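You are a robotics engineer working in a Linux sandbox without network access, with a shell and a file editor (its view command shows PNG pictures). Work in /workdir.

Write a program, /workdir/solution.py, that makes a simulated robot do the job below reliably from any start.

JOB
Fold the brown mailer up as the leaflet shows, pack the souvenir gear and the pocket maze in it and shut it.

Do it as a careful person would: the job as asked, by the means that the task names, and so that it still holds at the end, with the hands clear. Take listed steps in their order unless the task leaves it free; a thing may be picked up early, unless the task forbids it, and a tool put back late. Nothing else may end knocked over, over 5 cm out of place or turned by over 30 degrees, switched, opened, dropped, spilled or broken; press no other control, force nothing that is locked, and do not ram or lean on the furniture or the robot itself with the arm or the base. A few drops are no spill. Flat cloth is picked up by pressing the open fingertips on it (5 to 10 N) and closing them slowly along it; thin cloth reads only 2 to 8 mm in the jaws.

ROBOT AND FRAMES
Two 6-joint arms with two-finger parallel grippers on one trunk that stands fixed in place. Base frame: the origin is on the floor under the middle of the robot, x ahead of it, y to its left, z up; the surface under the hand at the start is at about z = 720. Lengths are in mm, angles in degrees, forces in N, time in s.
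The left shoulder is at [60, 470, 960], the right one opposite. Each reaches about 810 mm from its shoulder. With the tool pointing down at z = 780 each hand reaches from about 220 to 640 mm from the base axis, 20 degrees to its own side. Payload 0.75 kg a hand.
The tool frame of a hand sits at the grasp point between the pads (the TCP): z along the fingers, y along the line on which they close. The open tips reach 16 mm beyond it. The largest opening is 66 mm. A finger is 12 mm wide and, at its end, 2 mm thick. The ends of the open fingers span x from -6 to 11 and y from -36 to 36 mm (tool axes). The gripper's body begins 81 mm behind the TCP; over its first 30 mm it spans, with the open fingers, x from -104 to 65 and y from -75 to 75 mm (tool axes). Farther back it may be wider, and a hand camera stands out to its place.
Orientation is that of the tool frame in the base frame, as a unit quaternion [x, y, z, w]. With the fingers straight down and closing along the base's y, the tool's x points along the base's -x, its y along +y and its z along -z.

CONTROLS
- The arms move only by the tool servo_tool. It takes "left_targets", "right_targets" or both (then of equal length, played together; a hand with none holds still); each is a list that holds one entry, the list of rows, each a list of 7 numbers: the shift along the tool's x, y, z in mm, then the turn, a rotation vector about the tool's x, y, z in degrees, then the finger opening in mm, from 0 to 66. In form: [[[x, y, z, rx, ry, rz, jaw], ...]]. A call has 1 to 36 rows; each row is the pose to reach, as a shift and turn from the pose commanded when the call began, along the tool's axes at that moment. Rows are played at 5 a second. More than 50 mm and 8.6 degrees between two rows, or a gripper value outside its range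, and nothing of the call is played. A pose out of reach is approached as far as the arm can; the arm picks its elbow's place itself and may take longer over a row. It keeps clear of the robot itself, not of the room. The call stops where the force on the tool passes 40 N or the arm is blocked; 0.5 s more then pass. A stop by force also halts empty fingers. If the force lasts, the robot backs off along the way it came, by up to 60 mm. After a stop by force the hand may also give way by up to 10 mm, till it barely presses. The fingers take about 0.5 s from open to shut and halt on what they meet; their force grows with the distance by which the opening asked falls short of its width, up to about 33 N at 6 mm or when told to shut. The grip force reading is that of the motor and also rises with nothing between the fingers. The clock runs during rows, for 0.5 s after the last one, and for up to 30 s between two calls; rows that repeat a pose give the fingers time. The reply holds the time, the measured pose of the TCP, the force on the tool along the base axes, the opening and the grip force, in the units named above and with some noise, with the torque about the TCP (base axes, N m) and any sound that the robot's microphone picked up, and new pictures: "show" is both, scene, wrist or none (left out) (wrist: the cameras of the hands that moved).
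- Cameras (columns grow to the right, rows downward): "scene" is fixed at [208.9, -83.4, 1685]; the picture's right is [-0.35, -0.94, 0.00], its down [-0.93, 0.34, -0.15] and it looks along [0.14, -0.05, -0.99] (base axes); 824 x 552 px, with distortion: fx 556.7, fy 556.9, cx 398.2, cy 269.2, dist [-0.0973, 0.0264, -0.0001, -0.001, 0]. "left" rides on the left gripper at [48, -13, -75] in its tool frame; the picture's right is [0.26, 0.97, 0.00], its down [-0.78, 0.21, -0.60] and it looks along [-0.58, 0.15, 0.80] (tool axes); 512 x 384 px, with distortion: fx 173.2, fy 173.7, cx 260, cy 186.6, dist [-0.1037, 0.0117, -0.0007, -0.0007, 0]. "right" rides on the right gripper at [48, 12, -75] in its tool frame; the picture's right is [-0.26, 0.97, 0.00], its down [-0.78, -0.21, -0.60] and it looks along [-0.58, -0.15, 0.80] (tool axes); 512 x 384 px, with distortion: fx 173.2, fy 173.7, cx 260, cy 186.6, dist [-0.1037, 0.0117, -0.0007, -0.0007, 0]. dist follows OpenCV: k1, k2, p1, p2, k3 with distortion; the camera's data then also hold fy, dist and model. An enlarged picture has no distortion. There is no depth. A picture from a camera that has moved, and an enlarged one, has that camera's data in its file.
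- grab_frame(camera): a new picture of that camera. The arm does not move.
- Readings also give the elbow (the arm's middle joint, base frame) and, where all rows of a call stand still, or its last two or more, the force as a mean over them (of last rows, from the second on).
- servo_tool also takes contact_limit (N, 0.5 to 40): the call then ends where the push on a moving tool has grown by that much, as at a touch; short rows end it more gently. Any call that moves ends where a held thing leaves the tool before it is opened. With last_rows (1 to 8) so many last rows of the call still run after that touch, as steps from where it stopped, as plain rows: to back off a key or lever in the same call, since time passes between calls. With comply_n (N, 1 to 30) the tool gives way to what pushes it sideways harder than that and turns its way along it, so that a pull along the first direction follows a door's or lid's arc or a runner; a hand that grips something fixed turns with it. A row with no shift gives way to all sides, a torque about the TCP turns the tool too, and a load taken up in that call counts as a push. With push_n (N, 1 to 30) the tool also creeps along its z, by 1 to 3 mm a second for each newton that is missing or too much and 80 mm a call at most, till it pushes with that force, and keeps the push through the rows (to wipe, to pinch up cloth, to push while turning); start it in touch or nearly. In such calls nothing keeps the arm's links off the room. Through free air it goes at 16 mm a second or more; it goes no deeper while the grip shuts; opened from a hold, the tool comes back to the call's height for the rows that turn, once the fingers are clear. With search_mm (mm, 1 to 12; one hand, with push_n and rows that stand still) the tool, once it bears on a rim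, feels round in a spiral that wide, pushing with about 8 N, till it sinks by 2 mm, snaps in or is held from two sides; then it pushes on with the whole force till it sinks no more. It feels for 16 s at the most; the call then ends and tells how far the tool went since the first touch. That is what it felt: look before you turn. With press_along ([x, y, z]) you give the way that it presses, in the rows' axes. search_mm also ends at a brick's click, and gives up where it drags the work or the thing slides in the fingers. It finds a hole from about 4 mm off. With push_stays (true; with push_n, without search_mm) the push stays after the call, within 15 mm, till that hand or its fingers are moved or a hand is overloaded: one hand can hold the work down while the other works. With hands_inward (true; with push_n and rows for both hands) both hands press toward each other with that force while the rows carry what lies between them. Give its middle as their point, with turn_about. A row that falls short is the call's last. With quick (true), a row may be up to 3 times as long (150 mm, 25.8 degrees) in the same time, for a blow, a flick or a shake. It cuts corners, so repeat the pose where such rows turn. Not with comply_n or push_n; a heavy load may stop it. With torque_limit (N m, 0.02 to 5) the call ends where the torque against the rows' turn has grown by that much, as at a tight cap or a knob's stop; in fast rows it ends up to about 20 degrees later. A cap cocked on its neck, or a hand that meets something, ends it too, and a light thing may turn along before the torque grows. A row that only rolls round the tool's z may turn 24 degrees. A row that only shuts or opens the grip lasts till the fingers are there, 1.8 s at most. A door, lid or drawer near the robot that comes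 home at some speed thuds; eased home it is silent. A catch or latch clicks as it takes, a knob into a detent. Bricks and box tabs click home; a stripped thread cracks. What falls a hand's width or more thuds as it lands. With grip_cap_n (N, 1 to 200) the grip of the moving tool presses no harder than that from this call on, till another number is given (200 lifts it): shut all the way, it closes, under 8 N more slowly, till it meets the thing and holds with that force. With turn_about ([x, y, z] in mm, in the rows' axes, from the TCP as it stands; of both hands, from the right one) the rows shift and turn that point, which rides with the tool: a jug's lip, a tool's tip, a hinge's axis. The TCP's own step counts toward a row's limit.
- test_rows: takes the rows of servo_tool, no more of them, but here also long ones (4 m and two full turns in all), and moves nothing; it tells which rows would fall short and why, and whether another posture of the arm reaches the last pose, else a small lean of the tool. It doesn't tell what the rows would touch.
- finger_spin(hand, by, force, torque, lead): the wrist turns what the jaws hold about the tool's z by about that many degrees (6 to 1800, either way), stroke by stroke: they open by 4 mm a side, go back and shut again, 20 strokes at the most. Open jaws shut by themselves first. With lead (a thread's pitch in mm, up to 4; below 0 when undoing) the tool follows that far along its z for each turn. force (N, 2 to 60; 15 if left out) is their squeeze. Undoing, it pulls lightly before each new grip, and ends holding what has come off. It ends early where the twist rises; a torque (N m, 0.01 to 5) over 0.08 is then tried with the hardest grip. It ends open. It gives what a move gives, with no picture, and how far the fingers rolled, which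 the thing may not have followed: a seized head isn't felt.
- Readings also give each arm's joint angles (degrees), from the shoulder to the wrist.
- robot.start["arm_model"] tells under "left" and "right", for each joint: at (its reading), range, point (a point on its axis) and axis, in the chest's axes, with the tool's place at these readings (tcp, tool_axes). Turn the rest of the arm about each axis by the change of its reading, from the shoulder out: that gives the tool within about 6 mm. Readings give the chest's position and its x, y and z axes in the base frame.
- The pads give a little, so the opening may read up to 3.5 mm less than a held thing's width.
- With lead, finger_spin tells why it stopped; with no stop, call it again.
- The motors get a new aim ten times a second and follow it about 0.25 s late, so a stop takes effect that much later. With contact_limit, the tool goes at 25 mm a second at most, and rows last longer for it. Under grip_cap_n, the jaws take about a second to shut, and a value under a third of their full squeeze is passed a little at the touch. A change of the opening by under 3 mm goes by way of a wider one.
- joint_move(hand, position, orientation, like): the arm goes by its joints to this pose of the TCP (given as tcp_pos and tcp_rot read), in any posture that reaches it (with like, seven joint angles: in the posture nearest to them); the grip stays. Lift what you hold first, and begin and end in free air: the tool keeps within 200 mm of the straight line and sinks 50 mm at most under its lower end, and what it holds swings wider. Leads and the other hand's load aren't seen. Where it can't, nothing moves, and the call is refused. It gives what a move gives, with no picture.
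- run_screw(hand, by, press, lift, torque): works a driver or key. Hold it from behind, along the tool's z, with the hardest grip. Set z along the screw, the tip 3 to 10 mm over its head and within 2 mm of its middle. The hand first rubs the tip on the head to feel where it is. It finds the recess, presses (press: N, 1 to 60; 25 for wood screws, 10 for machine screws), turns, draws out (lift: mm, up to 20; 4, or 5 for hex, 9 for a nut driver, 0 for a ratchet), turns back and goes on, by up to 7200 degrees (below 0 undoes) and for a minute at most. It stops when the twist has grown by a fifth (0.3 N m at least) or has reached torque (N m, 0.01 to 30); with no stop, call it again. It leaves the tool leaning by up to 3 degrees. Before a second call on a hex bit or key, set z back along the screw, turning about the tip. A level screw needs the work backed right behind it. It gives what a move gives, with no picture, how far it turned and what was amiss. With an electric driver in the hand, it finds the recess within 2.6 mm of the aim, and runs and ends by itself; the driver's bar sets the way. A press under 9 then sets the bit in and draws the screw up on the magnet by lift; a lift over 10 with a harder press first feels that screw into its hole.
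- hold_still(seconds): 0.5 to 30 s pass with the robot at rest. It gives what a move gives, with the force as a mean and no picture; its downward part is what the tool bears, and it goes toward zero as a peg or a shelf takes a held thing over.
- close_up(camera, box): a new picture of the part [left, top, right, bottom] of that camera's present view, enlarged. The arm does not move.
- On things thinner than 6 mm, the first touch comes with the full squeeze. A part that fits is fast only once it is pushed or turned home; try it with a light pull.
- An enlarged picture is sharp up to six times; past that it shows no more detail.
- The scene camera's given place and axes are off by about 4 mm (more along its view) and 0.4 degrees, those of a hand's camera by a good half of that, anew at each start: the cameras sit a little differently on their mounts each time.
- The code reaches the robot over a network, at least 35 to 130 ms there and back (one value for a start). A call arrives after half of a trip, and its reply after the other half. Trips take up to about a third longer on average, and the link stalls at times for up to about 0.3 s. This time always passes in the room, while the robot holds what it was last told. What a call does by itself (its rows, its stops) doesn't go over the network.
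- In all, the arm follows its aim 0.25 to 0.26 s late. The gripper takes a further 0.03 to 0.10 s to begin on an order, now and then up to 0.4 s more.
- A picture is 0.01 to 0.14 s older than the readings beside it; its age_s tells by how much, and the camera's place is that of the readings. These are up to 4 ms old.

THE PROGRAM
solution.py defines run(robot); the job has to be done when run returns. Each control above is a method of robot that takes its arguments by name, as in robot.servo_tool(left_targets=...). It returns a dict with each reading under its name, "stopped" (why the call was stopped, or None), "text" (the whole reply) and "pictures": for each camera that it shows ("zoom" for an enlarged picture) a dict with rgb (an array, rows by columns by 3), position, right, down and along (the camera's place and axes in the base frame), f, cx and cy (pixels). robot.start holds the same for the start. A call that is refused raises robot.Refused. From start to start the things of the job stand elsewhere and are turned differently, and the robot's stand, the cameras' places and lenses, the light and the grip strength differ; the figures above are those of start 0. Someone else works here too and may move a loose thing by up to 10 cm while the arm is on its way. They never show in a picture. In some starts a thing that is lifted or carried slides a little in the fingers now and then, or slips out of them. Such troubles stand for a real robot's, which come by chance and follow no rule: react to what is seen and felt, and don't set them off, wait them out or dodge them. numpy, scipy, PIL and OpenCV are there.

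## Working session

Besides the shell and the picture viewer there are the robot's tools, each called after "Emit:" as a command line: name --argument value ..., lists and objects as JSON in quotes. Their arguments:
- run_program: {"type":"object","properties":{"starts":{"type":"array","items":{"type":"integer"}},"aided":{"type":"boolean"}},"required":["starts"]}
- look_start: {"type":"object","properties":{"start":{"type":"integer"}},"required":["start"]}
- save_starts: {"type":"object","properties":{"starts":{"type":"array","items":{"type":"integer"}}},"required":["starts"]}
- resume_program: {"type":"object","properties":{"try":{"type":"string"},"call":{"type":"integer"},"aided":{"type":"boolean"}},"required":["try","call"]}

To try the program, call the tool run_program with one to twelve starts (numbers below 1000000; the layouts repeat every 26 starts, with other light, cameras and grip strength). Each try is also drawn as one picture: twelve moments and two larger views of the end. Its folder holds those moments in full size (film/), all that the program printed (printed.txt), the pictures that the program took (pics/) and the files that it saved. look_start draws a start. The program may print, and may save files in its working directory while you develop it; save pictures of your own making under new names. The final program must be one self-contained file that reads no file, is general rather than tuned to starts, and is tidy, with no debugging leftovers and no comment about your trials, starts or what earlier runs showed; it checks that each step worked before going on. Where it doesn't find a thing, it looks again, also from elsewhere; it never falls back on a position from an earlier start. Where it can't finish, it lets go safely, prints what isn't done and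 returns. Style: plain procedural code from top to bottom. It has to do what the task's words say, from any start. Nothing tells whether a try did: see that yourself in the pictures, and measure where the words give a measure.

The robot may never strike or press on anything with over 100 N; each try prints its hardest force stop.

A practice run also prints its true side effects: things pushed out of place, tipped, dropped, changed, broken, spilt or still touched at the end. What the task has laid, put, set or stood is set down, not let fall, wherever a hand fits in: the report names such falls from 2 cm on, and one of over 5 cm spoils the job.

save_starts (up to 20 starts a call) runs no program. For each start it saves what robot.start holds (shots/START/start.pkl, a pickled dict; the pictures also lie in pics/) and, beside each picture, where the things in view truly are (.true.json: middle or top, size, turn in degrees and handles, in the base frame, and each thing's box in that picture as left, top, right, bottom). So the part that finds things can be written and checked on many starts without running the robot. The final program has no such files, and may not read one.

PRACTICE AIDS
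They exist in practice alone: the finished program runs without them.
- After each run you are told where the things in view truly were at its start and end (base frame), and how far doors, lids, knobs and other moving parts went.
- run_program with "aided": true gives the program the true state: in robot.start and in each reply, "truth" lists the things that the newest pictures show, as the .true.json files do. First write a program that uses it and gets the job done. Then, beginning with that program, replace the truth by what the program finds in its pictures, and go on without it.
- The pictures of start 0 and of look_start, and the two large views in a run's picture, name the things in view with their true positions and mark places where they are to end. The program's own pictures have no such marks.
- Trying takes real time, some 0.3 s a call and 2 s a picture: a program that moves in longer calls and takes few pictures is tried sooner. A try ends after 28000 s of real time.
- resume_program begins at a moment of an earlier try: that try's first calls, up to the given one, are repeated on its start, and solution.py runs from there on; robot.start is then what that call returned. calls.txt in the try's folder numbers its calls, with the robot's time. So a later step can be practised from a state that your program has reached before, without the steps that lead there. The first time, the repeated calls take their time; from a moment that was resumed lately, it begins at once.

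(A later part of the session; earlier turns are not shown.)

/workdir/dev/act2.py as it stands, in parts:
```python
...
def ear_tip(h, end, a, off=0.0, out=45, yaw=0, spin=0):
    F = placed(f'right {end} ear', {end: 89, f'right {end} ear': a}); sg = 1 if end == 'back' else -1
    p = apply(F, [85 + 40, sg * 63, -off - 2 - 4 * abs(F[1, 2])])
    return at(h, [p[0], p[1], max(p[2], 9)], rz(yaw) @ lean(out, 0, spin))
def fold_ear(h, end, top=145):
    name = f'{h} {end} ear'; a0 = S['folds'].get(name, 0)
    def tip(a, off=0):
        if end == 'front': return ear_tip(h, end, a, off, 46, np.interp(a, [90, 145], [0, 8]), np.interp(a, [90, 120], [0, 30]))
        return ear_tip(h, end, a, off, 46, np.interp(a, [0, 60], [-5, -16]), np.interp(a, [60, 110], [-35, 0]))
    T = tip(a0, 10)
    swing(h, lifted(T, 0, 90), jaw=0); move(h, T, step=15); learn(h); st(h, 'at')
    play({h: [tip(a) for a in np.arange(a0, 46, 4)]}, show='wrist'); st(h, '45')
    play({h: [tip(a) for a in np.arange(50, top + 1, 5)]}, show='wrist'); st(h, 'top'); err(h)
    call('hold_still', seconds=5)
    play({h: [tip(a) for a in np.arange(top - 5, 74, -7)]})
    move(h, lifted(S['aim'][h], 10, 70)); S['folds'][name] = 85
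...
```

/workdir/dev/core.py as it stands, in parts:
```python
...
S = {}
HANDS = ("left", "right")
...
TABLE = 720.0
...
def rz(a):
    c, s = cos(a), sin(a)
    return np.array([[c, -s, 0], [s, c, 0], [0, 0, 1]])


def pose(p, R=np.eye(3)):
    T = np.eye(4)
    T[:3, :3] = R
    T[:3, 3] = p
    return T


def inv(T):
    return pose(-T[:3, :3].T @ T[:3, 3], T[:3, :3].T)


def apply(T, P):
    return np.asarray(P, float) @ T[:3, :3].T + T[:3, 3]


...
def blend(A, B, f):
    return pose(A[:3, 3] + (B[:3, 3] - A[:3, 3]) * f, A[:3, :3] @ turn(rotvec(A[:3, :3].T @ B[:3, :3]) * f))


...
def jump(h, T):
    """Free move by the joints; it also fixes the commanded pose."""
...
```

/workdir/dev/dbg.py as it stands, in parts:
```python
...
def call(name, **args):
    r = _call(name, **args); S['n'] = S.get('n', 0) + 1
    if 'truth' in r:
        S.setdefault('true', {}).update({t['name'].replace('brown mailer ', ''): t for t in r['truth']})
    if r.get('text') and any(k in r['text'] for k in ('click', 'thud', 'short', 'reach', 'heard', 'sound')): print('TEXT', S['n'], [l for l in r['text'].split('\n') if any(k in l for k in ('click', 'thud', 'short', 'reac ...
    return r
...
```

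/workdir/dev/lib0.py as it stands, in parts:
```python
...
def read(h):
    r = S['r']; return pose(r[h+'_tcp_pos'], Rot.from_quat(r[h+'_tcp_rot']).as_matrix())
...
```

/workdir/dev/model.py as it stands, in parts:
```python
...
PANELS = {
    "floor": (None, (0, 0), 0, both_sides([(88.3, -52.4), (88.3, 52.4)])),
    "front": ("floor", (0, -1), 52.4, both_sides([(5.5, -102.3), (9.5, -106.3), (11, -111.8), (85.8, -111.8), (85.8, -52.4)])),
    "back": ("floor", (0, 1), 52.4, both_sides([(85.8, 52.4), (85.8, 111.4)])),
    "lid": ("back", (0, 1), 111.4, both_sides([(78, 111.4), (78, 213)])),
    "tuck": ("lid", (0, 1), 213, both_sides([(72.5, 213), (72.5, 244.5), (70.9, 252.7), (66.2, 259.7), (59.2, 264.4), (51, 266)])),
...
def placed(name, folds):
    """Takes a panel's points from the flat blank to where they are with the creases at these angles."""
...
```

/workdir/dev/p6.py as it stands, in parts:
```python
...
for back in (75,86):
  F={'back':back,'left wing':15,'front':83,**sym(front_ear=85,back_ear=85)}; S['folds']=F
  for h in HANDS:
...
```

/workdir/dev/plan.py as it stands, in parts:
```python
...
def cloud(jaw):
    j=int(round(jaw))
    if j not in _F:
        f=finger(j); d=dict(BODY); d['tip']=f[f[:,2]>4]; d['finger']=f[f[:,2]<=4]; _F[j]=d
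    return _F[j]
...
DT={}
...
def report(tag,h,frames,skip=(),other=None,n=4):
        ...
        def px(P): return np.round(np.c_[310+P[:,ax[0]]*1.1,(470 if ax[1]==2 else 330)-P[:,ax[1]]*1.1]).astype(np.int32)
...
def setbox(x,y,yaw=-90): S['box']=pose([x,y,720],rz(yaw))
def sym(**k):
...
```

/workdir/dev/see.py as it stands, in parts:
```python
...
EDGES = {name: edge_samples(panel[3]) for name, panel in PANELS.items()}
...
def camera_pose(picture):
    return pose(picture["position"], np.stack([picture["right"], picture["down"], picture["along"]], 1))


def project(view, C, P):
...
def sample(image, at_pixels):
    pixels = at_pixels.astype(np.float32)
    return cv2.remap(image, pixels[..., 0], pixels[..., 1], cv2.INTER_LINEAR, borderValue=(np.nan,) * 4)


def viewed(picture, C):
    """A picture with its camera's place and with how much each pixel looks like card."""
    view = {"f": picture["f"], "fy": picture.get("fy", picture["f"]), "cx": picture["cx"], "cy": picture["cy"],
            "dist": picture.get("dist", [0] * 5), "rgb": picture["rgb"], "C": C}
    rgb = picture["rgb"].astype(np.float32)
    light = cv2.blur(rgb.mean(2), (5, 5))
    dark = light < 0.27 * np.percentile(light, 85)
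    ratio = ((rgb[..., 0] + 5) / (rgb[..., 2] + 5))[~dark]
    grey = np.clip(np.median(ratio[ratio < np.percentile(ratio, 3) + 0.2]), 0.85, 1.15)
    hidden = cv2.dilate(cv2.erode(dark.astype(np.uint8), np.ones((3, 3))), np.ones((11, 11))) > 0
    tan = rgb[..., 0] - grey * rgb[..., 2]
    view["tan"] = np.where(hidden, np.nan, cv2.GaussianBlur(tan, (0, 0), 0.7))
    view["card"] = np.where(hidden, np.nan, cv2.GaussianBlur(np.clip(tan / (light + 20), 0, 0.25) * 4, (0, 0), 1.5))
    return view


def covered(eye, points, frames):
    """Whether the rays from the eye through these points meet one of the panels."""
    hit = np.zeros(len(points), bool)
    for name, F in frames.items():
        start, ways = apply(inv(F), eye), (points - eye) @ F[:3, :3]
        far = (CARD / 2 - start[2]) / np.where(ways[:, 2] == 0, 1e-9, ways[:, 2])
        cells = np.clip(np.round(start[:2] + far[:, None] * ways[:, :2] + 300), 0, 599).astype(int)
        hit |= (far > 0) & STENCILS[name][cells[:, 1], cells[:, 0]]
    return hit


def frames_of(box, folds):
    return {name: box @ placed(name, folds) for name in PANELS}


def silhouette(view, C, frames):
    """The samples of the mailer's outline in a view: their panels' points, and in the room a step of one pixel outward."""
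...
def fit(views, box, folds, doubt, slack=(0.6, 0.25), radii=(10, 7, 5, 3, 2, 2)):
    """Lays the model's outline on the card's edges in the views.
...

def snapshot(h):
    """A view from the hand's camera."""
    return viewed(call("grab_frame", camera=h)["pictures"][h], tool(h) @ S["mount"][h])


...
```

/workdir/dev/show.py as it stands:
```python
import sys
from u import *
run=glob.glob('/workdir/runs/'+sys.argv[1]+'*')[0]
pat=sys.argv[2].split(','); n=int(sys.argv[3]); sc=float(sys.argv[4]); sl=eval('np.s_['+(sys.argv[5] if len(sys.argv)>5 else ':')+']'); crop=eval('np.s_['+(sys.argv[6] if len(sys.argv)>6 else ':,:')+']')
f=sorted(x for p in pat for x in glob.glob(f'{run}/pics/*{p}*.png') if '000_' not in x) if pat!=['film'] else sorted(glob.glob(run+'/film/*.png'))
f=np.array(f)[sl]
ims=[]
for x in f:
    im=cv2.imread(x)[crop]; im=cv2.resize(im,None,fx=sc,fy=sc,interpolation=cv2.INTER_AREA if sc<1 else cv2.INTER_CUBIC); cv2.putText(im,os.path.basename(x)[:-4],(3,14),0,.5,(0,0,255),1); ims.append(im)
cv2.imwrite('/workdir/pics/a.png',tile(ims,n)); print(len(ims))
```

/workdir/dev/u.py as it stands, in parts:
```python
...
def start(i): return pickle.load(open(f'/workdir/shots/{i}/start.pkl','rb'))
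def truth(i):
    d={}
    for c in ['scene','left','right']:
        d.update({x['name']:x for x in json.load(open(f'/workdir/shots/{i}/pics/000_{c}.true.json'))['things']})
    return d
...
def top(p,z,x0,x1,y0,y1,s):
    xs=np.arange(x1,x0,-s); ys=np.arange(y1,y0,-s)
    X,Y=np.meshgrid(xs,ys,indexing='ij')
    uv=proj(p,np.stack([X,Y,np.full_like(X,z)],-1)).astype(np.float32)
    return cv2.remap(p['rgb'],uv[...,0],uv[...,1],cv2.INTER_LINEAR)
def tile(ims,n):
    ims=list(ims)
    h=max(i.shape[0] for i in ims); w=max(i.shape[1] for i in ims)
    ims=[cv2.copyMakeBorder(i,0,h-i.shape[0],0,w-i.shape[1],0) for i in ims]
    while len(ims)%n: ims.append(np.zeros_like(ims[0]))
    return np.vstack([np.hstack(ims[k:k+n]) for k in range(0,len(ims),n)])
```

```bash
cd /workdir/dev; ls ../runs/038_start23/pics | grep png | tr '\n' ' '; python3 show.py 038 right 5 0.62
```

```text
295_scene.png 297_right.png 298_scene.png 299_right.png 304_right.png 310_right.png 311_right.png 311_scene.png 312_right.png 312_scene.png 316_scene.png 317_right.png 319_right.png 319_scene.png 320_right.png 320_scene.png 321_right.png 321_scene.png 322_right.png 322_scene.png 323_right.png 323_scene.png 324_right.png 324_scene.png 325_right.png 325_scene.png 326_right.png 326_scene.png 327_right.png 327_scene.png 328_right.png 328_scene.png 329_right.png 329_scene.png 330_right.png 330_scene.png 333_scene.png 334_right.png 339_right.png 340_scene.png 341_right.png 22
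```

View /workdir/pics/a.png

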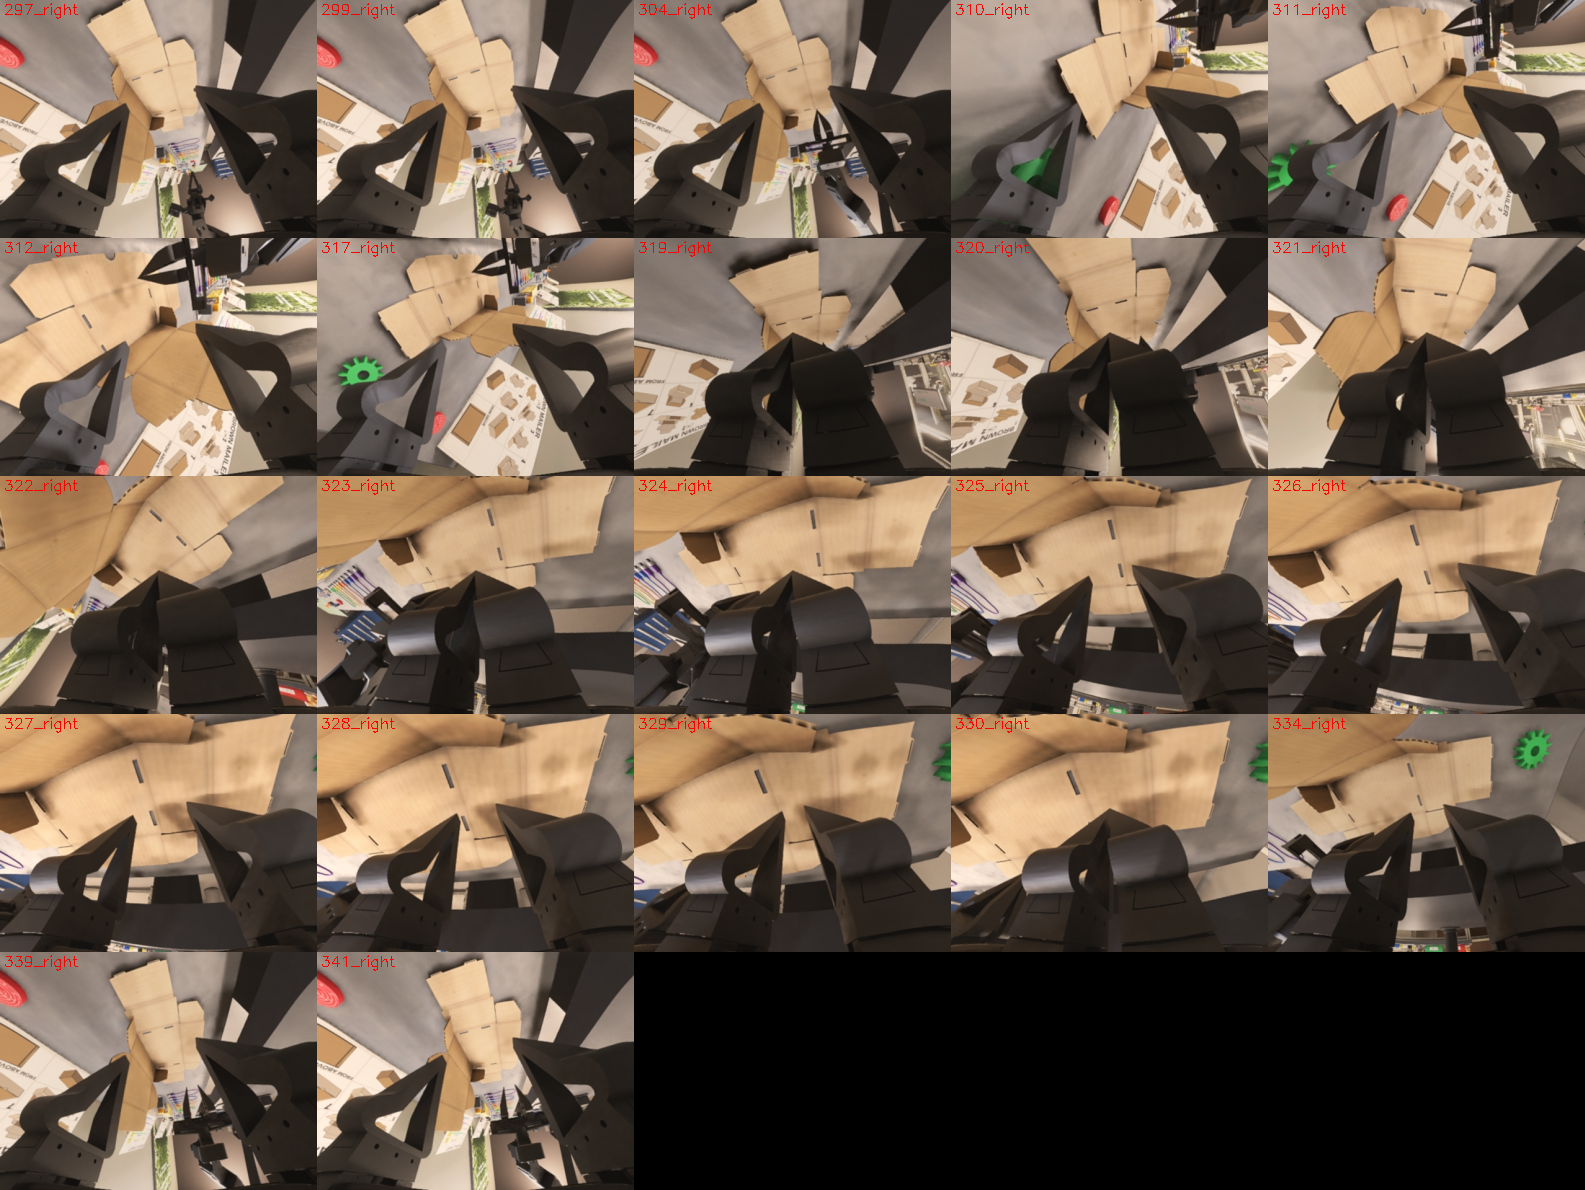

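```bash
cd /workdir/dev; cat > p7.py <<'EOF'
from plan import *
from u import truth
def dist(B,p):
    q=apply(inv(B),[*p,720])[:2]; ij=np.clip(np.round(q+450).astype(int),0,899)
    return min(DT[n][ij[1],ij[0]] for n in PANELS)
G=pose([297,110,720],rz(-90)); ims=[]
for i in range(26):
    t=truth(i); m=t['brown mailer']; B=pose([*m['centre'][:2],720],rz(m['yaw']))
    sweep=lambda p: min(dist(blend(B,G,f),p) for f in np.linspace(0,1,15))-28
    its=[t[k]['centre'] for k in ('souvenir gear','pocket maze') if k in t]
    print(i,np.round(m['centre'][:2]),round(m['yaw']),' | '.join('%s z%d d0 %.0f sw %.0f'%(np.round(c[:2]),c[2],dist(B,c[:2])-28,sweep(c[:2])) for c in its),'| spots',[round(sweep(p)) for p in ((500,-60),(500,-125),(500,-190))], [k for k in t if 'leaf' in k])
    im=np.full((240,340,3),255,np.uint8); px=lambda P: np.round(np.c_[(450-np.array(P)[:,1])/2.4,(700-np.array(P)[:,0])/2.4]).astype(np.int32)
    for M,c in ((G,(200,200,200)),(B,(0,80,200))):
        for n,(_,_,_,o) in PANELS.items(): cv2.polylines(im,[px(apply(M,np.c_[o,[0]*len(o)]))],True,c,1,cv2.LINE_AA)
    for c in its: cv2.circle(im,tuple(map(int,px([c])[0])),12,(0,150,0),-1)
    for c in ((500,-60),(500,-125)): cv2.circle(im,tuple(map(int,px([c])[0])),12,(200,0,0),1)
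    cv2.putText(im,str(i),(3,14),0,.5,(0,0,0)); ims.append(im)
EOF
python3 p7.py
```

```text
0 [318. -67.] -59 [ 303. -281.] z728 d0 24 sw 24 | [ 506. -253.] z728 d0 21 sw 21 | spots [-28, 2, 17] []
1 [388. 223.] -64 [458. -71.] z728 d0 59 sw 19 | [569.  41.] z728 d0 20 sw -16 | spots [18, 83, 136] []
2 [335.  81.] -109 [ 293. -111.] z731 d0 -28 sw -28 | [ 559. -127.] z728 d0 31 sw 31 | spots [-28, 8, 66] []
3 [299. 157.] -68 [ 404. -101.] z728 d0 40 sw 11 | [526. -84.] z728 d0 93 sw 50 | spots [18, 83, 141] []
4 [325. -11.] -58 [ 286. -186.] z730 d0 -3 sw -3 | [ 531. -117.] z728 d0 43 sw 43 | spots [-4, 12, 7] []
5 [289.  23.] -113 [ 323. -282.] z728 d0 88 sw 88 | [ 437. -141.] z731 d0 -28 sw -28 | spots [-28, -28, 20] []
6 [307. -39.] -83 [ 231. -217.] z728 d0 7 sw 7 | [ 491. -206.] z728 d0 33 sw 33 | spots [-28, -28, 18] ['mailer leaflet']
7 [388. 144.] -90 [ 359. -144.] z728 d0 46 sw 18 | [507. -49.] z728 d0 37 sw 9 | spots [18, 59, 109] []
8 [320.  51.] -80 [ 447. -124.] z728 d0 19 sw 19 | [601. -73.] z728 d0 51 sw 51 | spots [-14, 52, 77] []
9 [362.  40.] -124 [ 364. -175.] z728 d0 24 sw 24 | [ 524. -168.] z730 d0 -18 sw -18 | spots [-28, -28, 13] []
10 [402. 178.] -55 [487. -99.] z728 d0 49 sw 35 | [ 591. -236.] z728 d0 215 sw 207 | spots [9, 64, 120] []
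11 [365. 141.] -97 [ 373. -141.] z728 d0 38 sw 21 | [ 608. -125.] z728 d0 109 sw 109 | spots [17, 82, 134] []
12 [352.  -6.] -56 [ 374. -241.] z728 d0 38 sw 26 | [ 529. -222.] z728 d0 36 sw 36 | spots [-28, -21, -7] []
13 [369. 113.] -69 [ 355. -179.] z728 d0 63 sw 48 | [ 478. -153.] z728 d0 48 sw 47 | spots [-15, 27, 89] []
14 [366. 133.] -96 [ 350. -147.] z728 d0 39 sw 19 | [ 614. -109.] z728 d0 92 sw 92 | spots [16, 81, 126] []
15 [349. 135.] -60 [ 346. -194.] z728 d0 111 sw 65 | [ 560. -167.] z728 d0 125 sw 125 | spots [2, 58, 115] []
16 [320. 151.] -67 [257. -81.] z728 d0 50 sw -28 | [543. -23.] z728 d0 69 sw 24 | spots [18, 81, 131] []
17 [264.  71.] -110 [ 220. -204.] z728 d0 35 sw 35 | [ 354. -204.] z728 d0 73 sw 68 | spots [-28, 19, 81] []
18 [353.  89.] -81 [ 325. -117.] z731 d0 -16 sw -28 | [ 518. -125.] z728 d0 59 sw 59 | spots [16, 42, 75] []
19 [348. 142.] -77 [ 343. -168.] z728 d0 67 sw 38 | [ 489. -111.] z728 d0 45 sw 45 | spots [18, 63, 120] []
20 [305.  98.] -91 [ 334. -167.] z728 d0 22 sw 22 | [ 474. -200.] z728 d0 124 sw 124 | spots [2, 67, 132] []
21 [323.  22.] -90 [ 393. -141.] z730 d0 -8 sw -8 | [571. -43.] z731 d0 -28 sw -28 | spots [-28, -8, 57] []
22 [360.  27.] -127 [ 337. -220.] z728 d0 55 sw 48 | [ 448. -142.] z731 d0 -28 sw -28 | spots [-28, -28, -12] []
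23 [297. -27.] -95 [ 378. -250.] z728 d0 26 sw 26 | [ 591. -198.] z728 d0 64 sw 64 | spots [-28, -26, 4] []
24 [385. 130.] -87 [ 325. -133.] z728 d0 27 sw 1 | [ 504. -106.] z728 d0 38 sw 38 | spots [18, 45, 97] []
25 [336. 153.] -106 [ 371. -122.] z728 d0 48 sw 6 | [258. -39.] z731 d0 -28 sw -28 | spots [13, 76, 142] []
```

```bash
cd /workdir/dev; cat > p5.py <<'EOF'
from plan import *
import itertools
exec(open('act2.py').read())
setbox(354,33)
def earclear(h,T,F,name):
    P=apply(T,cloud(0)['finger']); p=apply(inv(S['box']@placed(name,F)),P); ij=np.clip(np.round(p[:,:2]+450).astype(int),0,899)
    m=(DT[name][ij[:,1],ij[:,0]]<1)&(np.abs(p[:,1])>78)
    return (-p[m,2]).min() if m.any() else 30
F={'back':81,'left wing':15,'front':83,**sym(inner=13)}; S['folds']=F
for end in ('front','back'):
  for angs in ((0,),(45,),(90,),(135,)):
    res=[]
    for out,yaw,spin in itertools.product((28,36,45),(-45,-30,-15,0,15,30,45),(-150,-120,-90,-60,-30,0,30,60)):
        cs=[]
        for h in HANDS:
            fr=[(ear_tip(h,end,a,yaw=yaw,spin=spin,out=out),0,{**F,f'{h} {end} ear':a}) for a in angs]
            e=min(earclear(h,T,G,f'{h} {end} ear') for T,_,G in fr)
            if e<2: cs.append(-1); break
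            cs.append(min(report(None,h,fr,skip=(end+' ear',)),e*3))
            if cs[-1]<3: break
        res.append((round(min(cs)),out,yaw,spin))
    print(end,angs,sorted(res)[::-1][:10])
EOF
time python3 p5.py
```

```text
front (0,) [(4, 36, -45, -150), (-1, 45, 45, 60), (-1, 45, 45, 30), (-1, 45, 45, 0), (-1, 45, 45, -30), (-1, 45, 45, -60), (-1, 45, 45, -90), (-1, 45, 45, -120), (-1, 45, 45, -150), (-1, 45, 30, 60)]
front (45,) [(21, 45, 0, 0), (20, 45, -15, 0), (16, 45, 15, 0), (16, 45, 0, 30), (16, 45, -15, 30), (16, 45, -15, -150), (13, 45, 15, 30), (12, 45, 0, -150), (11, 45, -15, -60), (11, 36, -15, 30)]
front (90,) [(15, 45, 0, -90), (12, 45, -15, 60), (10, 45, 0, 0), (10, 45, -15, -30), (10, 36, 0, 0), (9, 45, 0, 30), (9, 45, -15, 0), (9, 45, -15, -60), (8, 45, -15, 30), (8, 45, -15, -150)]
front (135,) [(13, 45, 0, -60), (12, 45, 15, 30), (12, 45, 0, 30), (11, 36, 0, -60), (9, 28, 15, -120), (7, 45, 15, -60), (7, 36, 0, 30), (6, 28, 15, 60), (4, 28, 0, -60), (3, 45, 15, -150)]
back (0,) [(9, 45, 45, -30), (-1, 45, 45, 60), (-1, 45, 45, 30), (-1, 45, 45, 0), (-1, 45, 45, -60), (-1, 45, 45, -90), (-1, 45, 45, -120), (-1, 45, 45, -150), (-1, 45, 30, 60), (-1, 45, 30, 30)]
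back (45,) [(17, 45, -15, -30), (16, 45, 15, -30), (15, 45, 0, -30), (15, 45, -15, 0), (14, 45, 30, -30), (13, 45, -30, -30), (12, 45, 15, -90), (10, 45, 45, -30), (10, 45, 30, -90), (10, 45, 0, -90)]
back (90,) [(15, 45, 0, -90), (12, 36, -15, 0), (11, 45, -15, -60), (11, 45, -15, -90), (10, 45, 0, 0), (10, 45, -15, -30), (9, 45, 15, 0), (9, 45, -15, 0), (8, 36, 0, 0), (8, 36, -15, -90)]
back (135,) [(8, 45, -15, 0), (4, 45, -15, -90), (3, 36, -30, -150), (2, 45, -30, 0), (1, 36, -30, -90), (1, 36, -45, 60), (1, 36, -45, 30), (1, 36, -45, 0), (1, 36, -45, -150), (0, 45, 15, 60)]
real	0m14.522s
user	0m14.135s
sys	0m0.368s
```

```bash
cd /workdir/dev; cat vis0.py | head -60; cat > t9.py <<'EOF'
from u import *
ims=[]
for i in range(26):
    p=start(i)['pictures']['scene']; im=top(p,721,120,720,-400,450,3)[:,:,::-1].copy(); cv2.putText(im,str(i),(3,14),0,.5,(0,0,255)); ims.append(im)
cv2.imwrite('/workdir/pics/a.png',tile(ims,6))
EOF
python3 t9.py
```

```text
from lib0 import *
HALF=[(0,-100.8),(5.5,-102.3),(9.5,-106.3),(11,-111.8),(85.8,-111.8),(85.8,-109.7),(108,-108.3),(133.1,-94),(133.1,-59.8),(128.8,-55.5),(86,-55.5),(94,-54.3),(147.8,-54.3),(148.3,-50.2),(210.6,-47),(210.6,-38),(213.9,-35.4),(213.9,-19.6),(210.6,-17),(210.6,17),(213.9,19.6),(213.9,35.4),(210.6,38),(210.6,47),(148.3,50.2),(147.8,54.3),(94,54.3),(86,55.5),(128.8,55.5),(133.1,59.8),(133.1,94),(108,108.3),(85.8,109.7),(85.8,112.2),(78,112.2),(78,114.1),(85,115.1),(93,118.4),(102,124.6),(110.7,133.6),(120.2,146),(127,157.5),(127,188.6),(78,206.8),(78,213.8),(72.5,213.8),(72.5,244.5),(70.9,252.7),(66.2,259.7),(59.2,264.4),(51,266),(0,266)]
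OUT=np.array(HALF+[(-u,v) for u,v in HALF[-2:0:-1]],float)
SLOTS=[np.array([(a,b),(a,d),(c,d),(c,b)],float) for a,c in ((79.6,83.5),(-83.5,-79.6)) for b,d in ((17,38.1),(-38.1,-17))]
def samples(polys,step=4):
    P=[];T=[]
    for poly in polys:
        for a,b in zip(poly,np.roll(poly,-1,0)):
            L=np.linalg.norm(b-a)
            if L<6 or (53<abs(a[1])<56 and 53<abs(b[1])<56 and max(abs(a[0]),abs(b[0]))<130): continue
            for f in (np.arange(int(L/step))+.5)/int(L/step):
                p=a+(b-a)*f
                if 53<abs(p[1])<56 and abs(p[0])<132: continue
                P.append([*p,2.4]);T.append([*(b-a)/L,0])
    return np.array(P),np.array(T)
EP,ET=samples([OUT]+SLOTS)
EN=np.stack([ET[:,1],-ET[:,0],0*ET[:,0]],1)
def campose(p): return pose(p['position'],np.stack([p['right'],p['down'],p['along']],1))
def prj(p,C,P):
    d=(P-C[:3,3])@C[:3,:3]; z=np.maximum(d[...,2],1e-3); x=d[...,0]/z; y=d[...,1]/z
    if 'dist' in p:
        k1,k2,p1,p2,k3=p['dist']; r=np.minimum(x*x+y*y,9); g=1+k1*r+k2*r*r+k3*r**3
        x,y=x*g+2*p1*x*y+p2*(r+2*x*x), y*g+p1*(r+2*y*y)+2*p2*x*y
    return np.stack([p['cx']+p['f']*x,p['cy']+p.get('fy',p['f'])*y],-1)
def bump(C,x): return C@pose(x[:3],Rot.from_rotvec(np.radians(x[3:])).as_matrix())
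def look(im,uv): return cv2.remap(im,uv[...,0].astype(np.float32),uv[...,1].astype(np.float32),cv2.INTER_LINEAR,borderValue=(np.nan,)*4)
def fitcam(p,C0,draw=None):
    rgb=p['rgb'].astype(np.float32); L=np.log(rgb+8); card=L[...,0]-L[...,2]; lum=rgb.mean(2)
    dark=cv2.dilate((cv2.blur(lum,(7,7))<0.3*np.percentile(lum,85)).astype(np.uint8),np.ones((9,9)))>0
    f=np.clip((rgb[...,0]-rgb[...,2])/(lum+40),0,.4); f[dark]=np.nan
    C=C0.copy()
    g=cv2.GaussianBlur(np.nan_to_num(f),(0,0),1.5); g[dark]=np.nan
    best=-1e9
    for a in np.arange(-7,7.1,1):
        for b in np.arange(-7,7.1,1):
          for c in (-4,-2,0,2,4):
            Ck=bump(C0,np.array([0,0,0,a,b,c])); s=np.nansum(look(g,prj(p,Ck,EP-3*EN)[None])-look(g,prj(p,Ck,EP+3*EN)[None]))
            if s>best: best=s;C=Ck
    f=cv2.GaussianBlur(rgb[...,0]-.75*rgb[...,2],(0,0),.7); f[dark]=np.nan
    for rad in (8,6,4,3,2,2):
        uv=prj(p,C,EP); t=prj(p,C,EP+ET)-uv; t/=np.linalg.norm(t,axis=1)[:,None]+1e-9; n=np.stack([t[:,1],-t[:,0]],1); n*=np.sign(((prj(p,C,EP+EN)-uv)*n).sum(1))[:,None]
        s=np.arange(-rad,rad+.01,.25); pr=look(f,uv[:,None]+n[:,None]*(s[None,:,None]-.6))-look(f,uv[:,None]+n[:,None]*(s[None,:,None]+.6))
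        ok=np.isfinite(pr).all(1); pr=np.nan_to_num(pr); k=pr.argmax(1); ok&=(pr.max(1)>5)&(k>0)&(k<len(s)-1)
        d=s[k]; J=np.stack([((prj(p,bump(C,e*.01),EP)-uv)*n).sum(1)/.01 for e in np.eye(6)],1)
        x=np.zeros(6); W=np.diag([1/15]*3+[1/5]*3)
        for it in range(6):
            w=ok/(1+((d-J@x)/(rad/5))**2); H=(J.T*w)@J/.25+W@W; x=np.linalg.solve(H,(J.T*w)@d/.25)
        C=bump(C,x)
    e=np.abs(d-J@x); 
    if draw is not None:
        for q,o,ee in zip(prj(p,C,EP),ok,e):
            if np.abs(q).max()<2000: cv2.circle(draw,tuple(np.round(q).astype(int)),1,((0,255,0) if ee<.7 else (0,0,255)) if o else (255,0,0),-1)
        for q in prj(p,C0,EP)[::2]:
            if np.abs(q).max()<2000: cv2.circle(draw,tuple(np.round(q).astype(int)),0,(255,255,0),-1)
    return C,int((ok&(e<.7)).sum()),int(ok.sum()),H
```

View /workdir/pics/a.png

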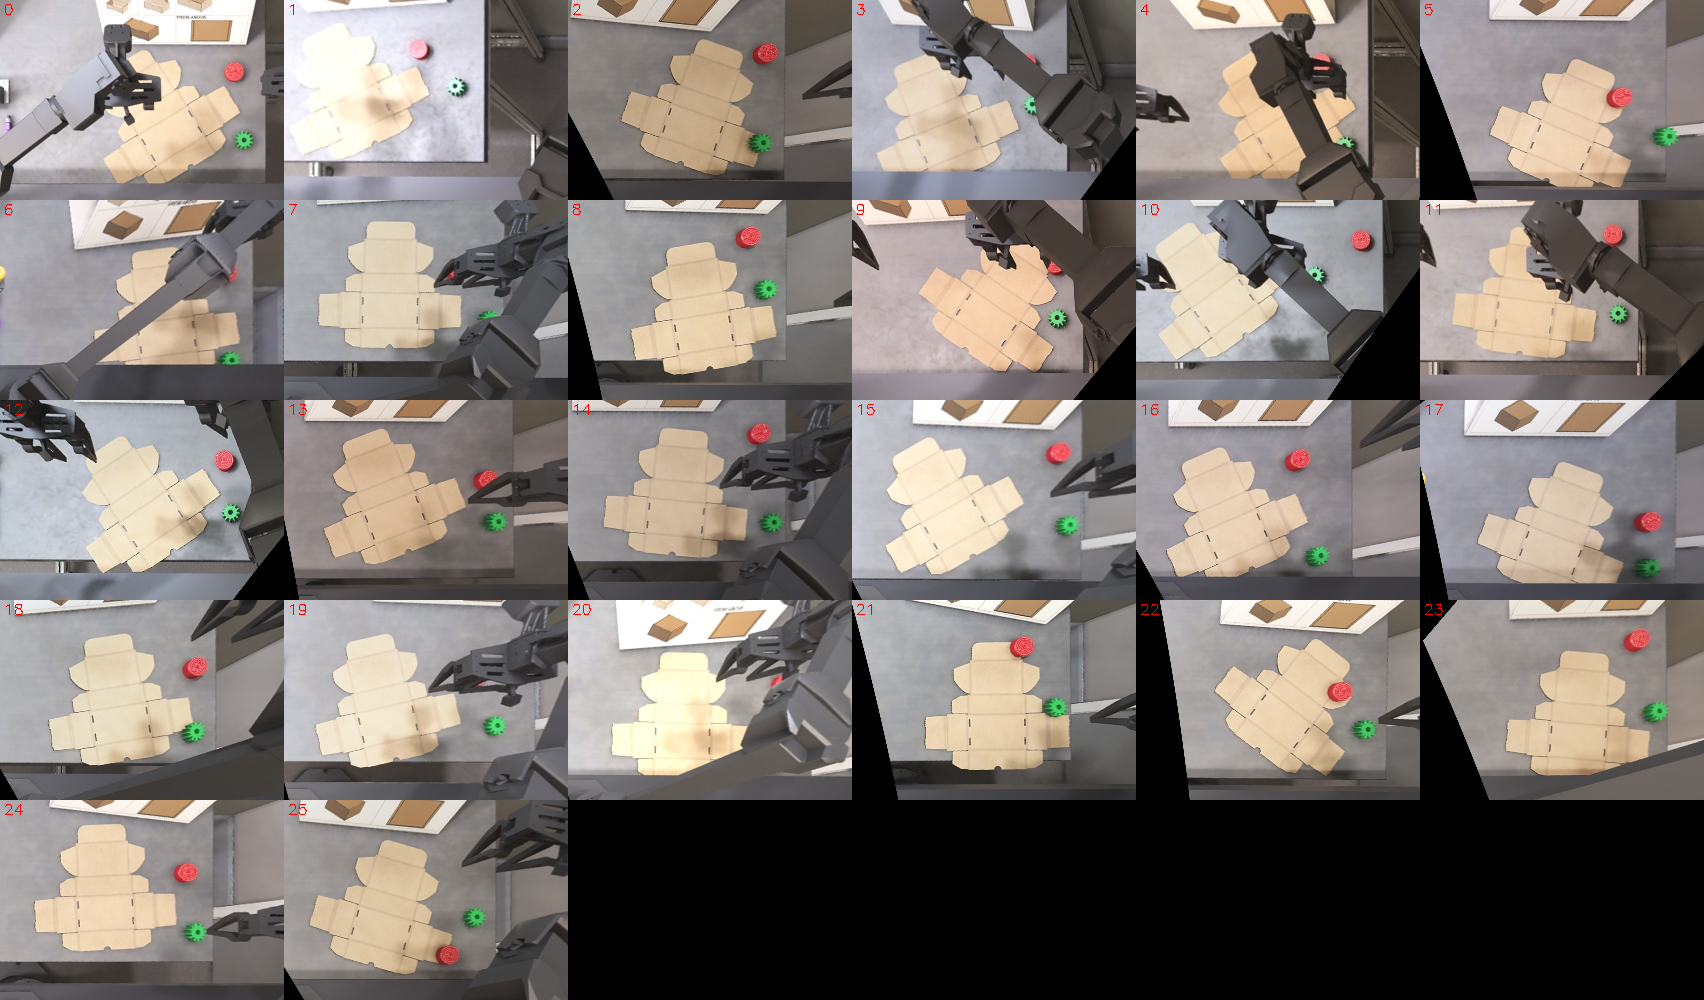

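```bash
cd /workdir/dev
python3 - <<'EOF'
s=open('see.py').read()
i=s.index('def snapshot')
s=s[:i]
s=s.replace('''    view["card"] = np.where(''','''    red, green, blue = np.moveaxis(rgb, 2, 0)
    view["souvenir gear"] = (green - np.maximum(red, blue)) / (green + 25) > 0.14
    view["pocket maze"] = (red - green - np.abs(green - blue)) / (red + 25) > 0.17
    hidden |= cv2.dilate((view["souvenir gear"] | view["pocket maze"]).astype(np.uint8), np.ones((5, 5))) > 0
    view["tan"] = np.where(hidden, np.nan, cv2.GaussianBlur(tan, (0, 0), 0.7))
    view["card"] = np.where(''',1).replace('''    view["tan"] = np.where(hidden, np.nan, cv2.GaussianBlur(tan, (0, 0), 0.7))
    red,''','''    red,''')
s+='''def search(views, box, folds, reach, twist):
    """The mailer's pose, within this reach and twist, at which it covers the most card and leaves the least beside it."""
    frames = frames_of(np.eye(4), folds)
    inside = np.vstack([apply(F, (EDGES[name][::7, 0] * 0.7 + EDGES[name][:, 0].mean(0) * 0.3)) for name, F in frames.items()])
    for stride in (12, 3):
        shifts = np.arange(-reach, reach + 1, stride)
        shifts = np.stack(np.meshgrid(shifts, shifts, [0]), -1).reshape(-1, 1, 3)
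        turns = np.arange(-twist, twist + 0.1, stride / 2.5)
        score = np.zeros((len(turns), len(shifts)))
        for view in views:
            _, rim, steps = silhouette(view, view["C"], frames_of(box, folds))
            outside = apply(inv(box), rim + 12 * steps / np.linalg.norm(steps, axis=1)[:, None])[::3]
            for points, sign in ((inside, 1), (outside, -1)):
                for i, a in enumerate(turns if len(points) else []):
                    card = sample(view["card"], project(view, view["C"], apply(box @ pose([0, 0, 0], rz(a)), points) + shifts))
                    score[i] += sign * np.nan_to_num(card - 0.4).mean(1)
        i, j = np.unravel_index(score.argmax(), score.shape)
        box, reach, twist = pose(shifts[j, 0]) @ box @ pose([0, 0, 0], rz(turns[i])), 12, 4.8
    return box


def spot(view, name, near=None):
    """The middle of the gear or the maze where the view shows it whole, else None."""
    x, y = np.meshgrid(np.arange(150.0, 720), np.arange(-420.0, 300), indexing="ij")
    pixels = project(view, view["C"], np.stack([x, y, np.full_like(x, TABLE + 9)], -1))
    mask = (sample(view[name].astype(np.float32), pixels) > 0.5).astype(np.uint8)
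    best = None
    for outline in cv2.findContours(cv2.morphologyEx(mask, cv2.MORPH_CLOSE, np.ones((5, 5))), cv2.RETR_EXTERNAL, cv2.CHAIN_APPROX_SIMPLE)[0]:
        (column, row), sides, _ = cv2.minAreaRect(outline)
        hull = cv2.moments(cv2.convexHull(outline))
        if min(sides) > 49 and max(sides) < 85 and hull["m00"] > 1950:
            middle = np.array([hull["m01"] / hull["m00"] + 150, hull["m10"] / hull["m00"] - 420])
            if best is None or (near is not None and np.linalg.norm(middle - near) < np.linalg.norm(best - near)):
                best = middle
    return best
'''
open('see.py','w').write(s)
EOF
cat > t10.py <<'EOF'
from plan import *
from u import start,truth
import time
exec(open('see.py').read())
for i in range(26):
    p=start(i)['pictures']['scene']; t=truth(i); m=t['brown mailer']; t0=time.time()
    v=viewed(p,camera_pose(p)); B=search([v],pose([340,60,720],rz(-90)),{},204,72)
    t1=time.time(); B2,_,_,share,_=fit([v],B,{},{'place':10,'turn':4})
    f=lambda B:(B[:2,3]-m['centre'][:2],round(np.degrees(np.arctan2(B[1,0],B[0,0]))-m['yaw'],1))
    print(i,*f(B),*f(B2),'%.2f %.1fs'%(share,t1-t0),[None if (c:=spot(v,k)) is None else c-t[k]['centre'][:2] for k in ('souvenir gear','pocket maze')])
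EOF
python3 t10.py
```

```text
0 [-5.  4.] 0.2 [-5.4  3. ] 0.2 0.91 2.1s [array([-3.2,  2.8]), array([-3.2,  3.1])]
1 [  39. -142.] -11.6 [  52.4 -146.1] -9.6 0.14 1.5s [None, array([-2. , -4.4])]
2 [2. 0.] -0.2 [-2.9  2.5] -0.2 1.00 1.4s [array([-2.5, -5.8]), array([-3.4, -2.7])]
3 [2. 5.] -0.4 [-1.2  0.4] 0.2 0.74 1.3s [None, None]
4 [-3. 11.] 0.4 [-5.  -3.9] 0.6 0.70 1.5s [None, None]
5 [-9. 10.] 0.2 [-7.  9.] 0.0 0.91 1.7s [array([-12.8,   9.6]), array([-11.4,   5. ])]
6 [  3. -12.] 1.4 [0.8 5. ] 0.4 0.60 1.6s [None, None]
7 [ 0. -9.] -1.2 [-0.9 -0.5] -0.8 1.00 1.7s [None, None]
8 [ 5. -6.] -1.6 [0.3 2.3] -0.4 1.00 1.7s [array([ 3. , -7.2]), array([ 3.4, -6.2])]
9 [-4.  8.] -0.8 [-2.7 -0.7] -0.1 0.96 1.8s [array([-1.5,  7.3]), None]
10 [-2. 11.] -0.2 [-1.1  8.4] 1.0 0.81 1.9s [None, array([ 4.8, 10.6])]
11 [ 2. -3.] 1.0 [ 0.9 -8. ] -0.1 0.82 1.5s [array([ 3.3, -4.3]), array([ 2.6, -5. ])]
12 [3. 0.] -0.4 [ 1.4 -3.3] -0.2 1.00 1.6s [array([ 5.5, -2.9]), array([ 5. , -2.7])]
13 [1. 7.] -0.6 [-1.7  8.2] 0.2 1.00 1.5s [array([-0.1,  8.5]), None]
14 [ 4. -4.] 1.2 [1.5 2.7] 0.3 1.00 1.5s [array([ 1.5, -4. ]), array([ 1.2, -3.9])]
15 [0. 9.] -0.0 [-7.  15.7] -0.4 1.00 1.3s [array([-3.8,  9.1]), array([-3. ,  9.2])]
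16 [-7. -1.] 1.0 [-5.9  0.5] 0.4 0.93 1.4s [array([-6.6, -0.8]), array([-8.4,  0.3])]
17 [  4. -11.] 0.8 [-2.4  7.1] -0.2 0.79 1.7s [array([ -3.1, -15.4]), None]
18 [-7.  1.] 0.6 [-5.   5.3] -0.0 1.00 1.3s [array([-3.7, -2.7]), array([-6.1,  1.6])]
19 [-2. -1.] -1.0 [-1.8  7.3] -0.2 0.99 1.4s [array([-1., -4.]), None]
20 [-1. 13.] 1.0 [-5.1 19.7] -0.2 0.67 1.3s [None, None]
21 [ 2. -4.] 1.2 [2.5 8.2] 0.7 1.00 1.4s [array([ 5.2, -9.1]), array([ 6.7, -7.8])]
22 [-2. -6.] -0.2 [-3.  -3.4] -0.4 1.00 1.3s [array([-4.8, -4.4]), array([-3.6, -9.1])]
23 [4. 6.] 0.2 [-0.4 13.9] 0.2 0.80 1.3s [array([2.9, 6.7]), None]
24 [-3.  5.] -0.6 [-1.8  5. ] -0.2 1.00 1.4s [array([-1.8,  8.5]), array([-3.1,  9. ])]
25 [-2.  9.] 0.4 [-2.9  6.3] -0.3 1.00 1.5s [array([-5. , 11.3]), array([-4. ,  7.5])]
```

```bash
cd /workdir/dev; cat > t11.py <<'EOF'
from plan import *
from u import start,truth,tile
exec(open('see.py').read())
ims=[]
for i in (1,20,23,17):
    p=start(i)['pictures']['scene']; v=viewed(p,camera_pose(p))
    c=v['card']; im=np.where(np.isnan(c)[...,None],[120,60,0],np.nan_to_num(c)[...,None]*255*np.ones(3)).astype(np.uint8)
    im[v['souvenir gear']]=(0,255,0); im[v['pocket maze']]=(0,0,255)
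    ims+=[cv2.resize(x,None,fx=.5,fy=.5,interpolation=cv2.INTER_AREA) for x in (p['rgb'][:,:,::-1],im)]
    t=truth(i)
    for k in ('souvenir gear','pocket maze','brown mailer'):
        u=project(v,v['C'],np.array(t[k]['centre'])+[12,0,8]).astype(int); print(i,k,p['rgb'][u[1]-2:u[1]+3,u[0]-2:u[0]+3].reshape(-1,3).mean(0),end=' ')
    print()
cv2.imwrite('/workdir/pics/a.png',tile(ims,4))
EOF
python3 t11.py
```

```text
1 souvenir gear [204.8 240.2 232.4] 1 pocket maze [253.  186.5 203.6] 1 brown mailer [254.8 242.4 213.5] 
20 souvenir gear [77.5 73.2 69.6] 20 pocket maze [89.  86.7 88.6] 20 brown mailer [254.1 234.8 190.9] 
23 souvenir gear [ 75.2 188.2  97.6] 23 pocket maze [224.5  94.   93.7] 23 brown mailer [226.8 200.8 164.3] 
17 souvenir gear [ 40.3 103.8  55.6] 17 pocket maze [213.9  75.1  82.5] 17 brown mailer [221.  201.2 176.2] 
```

View /workdir/pics/a.png

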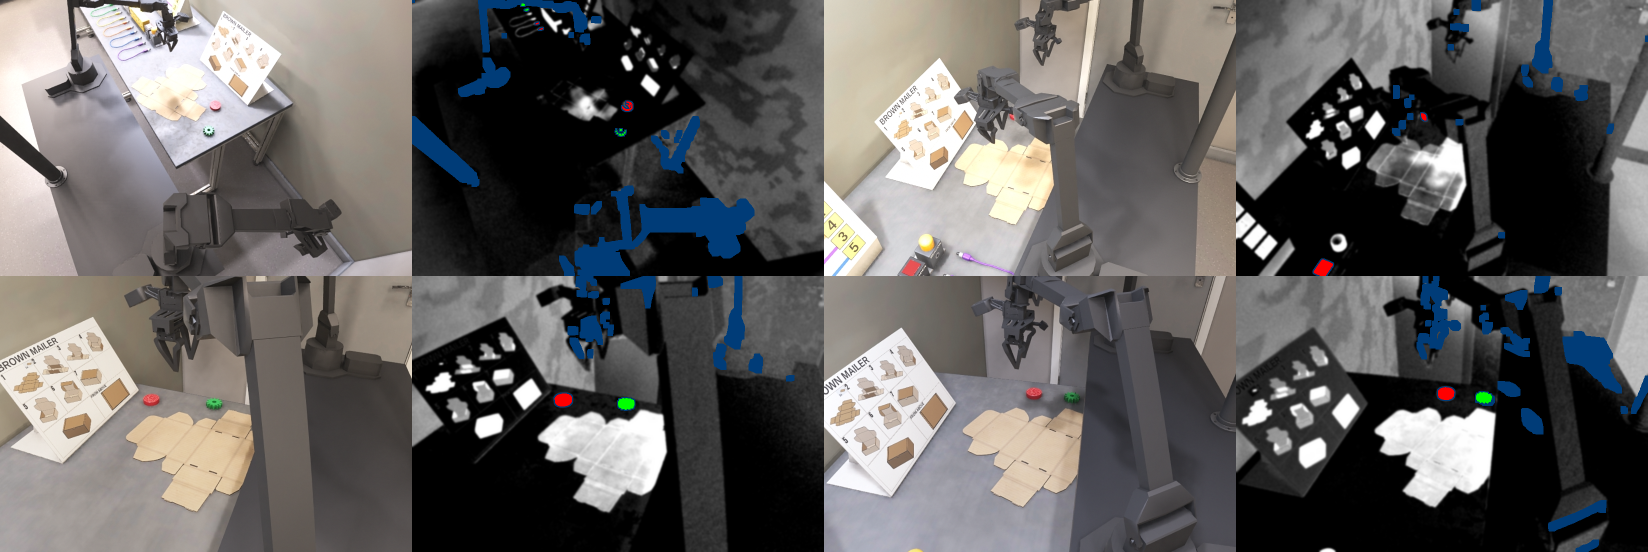

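```bash
cd /workdir/dev; python3 - <<'EOF'
s=open('see.py').read()
i=s.index('def viewed'); j=s.index('def covered')
s=s[:i]+'''def table_grid(step):
    x, y = np.meshgrid(np.arange(150.0, 720, step), np.arange(-420.0, 400, step), indexing="ij")
    return np.stack([x, y, np.full_like(x, TABLE)], -1)


def viewed(picture, C):
    """A picture with its camera's place and with how much each pixel looks like card, gear or maze."""
    view = {"f": picture["f"], "fy": picture.get("fy", picture["f"]), "cx": picture["cx"], "cy": picture["cy"],
            "dist": picture.get("dist", [0] * 5), "C": C}
    view["rgb"] = picture["rgb"]  #D
    rgb = picture["rgb"].astype(np.float32)
    light = cv2.blur(rgb.mean(2), (5, 5))
    dark = light < 0.27 * np.percentile(light, 85)
    table = sample(cv2.blur(rgb, (3, 3)), project(view, C, table_grid(10)[9:42, 26:])).reshape(-1, 3) + 5
    table = table[table.mean(1) > 0.4 * np.percentile(light, 85)]
    if len(table) > 20:
        warmth = table[:, 0] / table[:, 2]
        table = table[warmth < np.percentile(warmth, 8) + 0.08]
        rgb /= np.clip(np.median(table / table.mean(1)[:, None], 0), 0.88, 1.12).astype(np.float32)
    red, green, blue = np.moveaxis(rgb, 2, 0)
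    view["souvenir gear"] = ((green - red) / (green + 25) > 0.11) & (green > blue) & (light > 20)
    view["pocket maze"] = (red - green - np.abs(green - blue)) / (red + 25) > 0.14
    hidden = cv2.dilate(cv2.erode(dark.astype(np.uint8), np.ones((3, 3))), np.ones((11, 11)))
    hidden |= cv2.dilate((view["souvenir gear"] | view["pocket maze"]).astype(np.uint8), np.ones((5, 5)))
    view["tan"] = np.where(hidden, np.nan, cv2.GaussianBlur(red - blue, (0, 0), 0.7))
    view["card"] = np.where(hidden, np.nan, cv2.GaussianBlur(np.clip((red - blue) / (light + 20) * 5.5, 0, 1), (0, 0), 1.5))
    return view


'''+s[j:]
s=s.replace('''    x, y = np.meshgrid(np.arange(150.0, 720), np.arange(-420.0, 300), indexing="ij")
    pixels = project(view, view["C"], np.stack([x, y, np.full_like(x, TABLE + 9)], -1))
''','''    pixels = project(view, view["C"], table_grid(1)[:, :720] + [0, 0, 9])
''').replace('max(sides) < 85','max(sides) < 115')
open('see.py','w').write(s)
EOF
python3 t10.py
```

```text
0 [-5.  4.] 0.2 [-5.2  3.6] 0.2 0.92 1.8s [array([-3.3,  2.5]), array([-3.1,  3.2])]
1 [ 0. -4.] -0.8 [ 0.1 -8.4] -0.4 0.89 1.2s [array([-0.6,  0.1]), array([-1.2, -2. ])]
2 [2. 0.] -0.2 [-3.   2.9] -0.2 1.00 1.3s [array([-2.6, -5.9]), array([-3.6, -2.6])]
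3 [2. 8.] -0.4 [-1.4  0.7] 0.1 0.74 1.3s [None, None]
4 [-3. 11.] 0.4 [-3.8 -1.8] 0.7 0.69 1.3s [None, None]
5 [-9. 10.] -1.0 [-7.   8.8] 0.0 0.91 1.6s [array([-12.6,   9.3]), array([-11.4,   4.9])]
6 [ 3. -9.] 1.4 [1.2 2.7] 0.5 0.60 1.4s [None, None]
7 [ 3. -9.] -1.2 [-0.4 -1. ] -0.7 1.00 1.4s [None, None]
8 [ 5. -6.] -1.6 [0.3 1.9] -0.4 1.00 1.4s [array([ 3.3, -7.6]), array([ 3.6, -6.3])]
9 [-4.  8.] -0.8 [-3.  0.] -0.1 0.96 1.6s [array([-1.3,  7.6]), None]
10 [-2. 11.] -0.2 [-0.7  9.1] 1.0 0.81 1.6s [None, array([ 4.9, 10.6])]
11 [5. 0.] 1.0 [ 1.4 -7.2] -0.1 0.82 1.4s [array([ 3.6, -4. ]), array([ 2.5, -5.1])]
12 [6. 3.] -0.4 [ 1.5 -2.9] -0.2 1.00 1.7s [array([ 5.4, -2.8]), array([ 5.1, -2.7])]
13 [1. 7.] -0.6 [-1.6  8.6] 0.2 1.00 1.7s [array([-0.4,  8. ]), None]
14 [ 4. -4.] 1.2 [1.3 2.3] 0.3 1.00 1.5s [array([ 1.4, -3.8]), array([ 1. , -3.9])]
15 [0. 9.] -0.0 [-7.  15.8] -0.4 1.00 1.6s [array([-3. ,  8.6]), array([-3.,  9.])]
16 [-7. -1.] 1.0 [-6.   0.8] 0.4 0.92 1.6s [array([-6.4, -1.1]), array([-8.3,  0.4])]
17 [  4. -11.] 0.8 [-2.4  6.9] -0.2 0.79 1.9s [array([ -3. , -15.4]), array([ -0.4, -16.4])]
18 [-1. -2.] 0.6 [-4.8  5.6] 0.0 1.00 1.4s [array([-3.9, -2.7]), array([-6.3,  1.7])]
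19 [-2. -1.] -1.0 [-2.   7.3] -0.1 1.00 1.9s [array([-0.6, -3.5]), None]
20 [-1. 13.] 1.0 [-5.2 19.3] -0.1 0.67 1.5s [None, None]
21 [ 2. -1.] -0.0 [2.7 8.2] 0.7 1.00 1.5s [array([ 5.5, -9.7]), array([ 6.6, -7.8])]
22 [-2. -6.] -0.2 [-3.  -3.2] -0.4 1.00 1.6s [array([-4.7, -4.1]), array([-3.5, -9.2])]
23 [4. 9.] 0.2 [-0.2 13.6] 0.2 0.80 1.7s [array([2.9, 6. ]), array([ 2.4, 10.2])]
24 [-3.  5.] -0.6 [-1.7  5. ] -0.2 1.00 1.6s [array([-1.7,  8.2]), array([-3.1,  8.9])]
25 [-2.  9.] 0.4 [-3.3  7.1] -0.3 1.00 2.2s [array([-5.4, 11.4]), array([-4. ,  7.4])]
```

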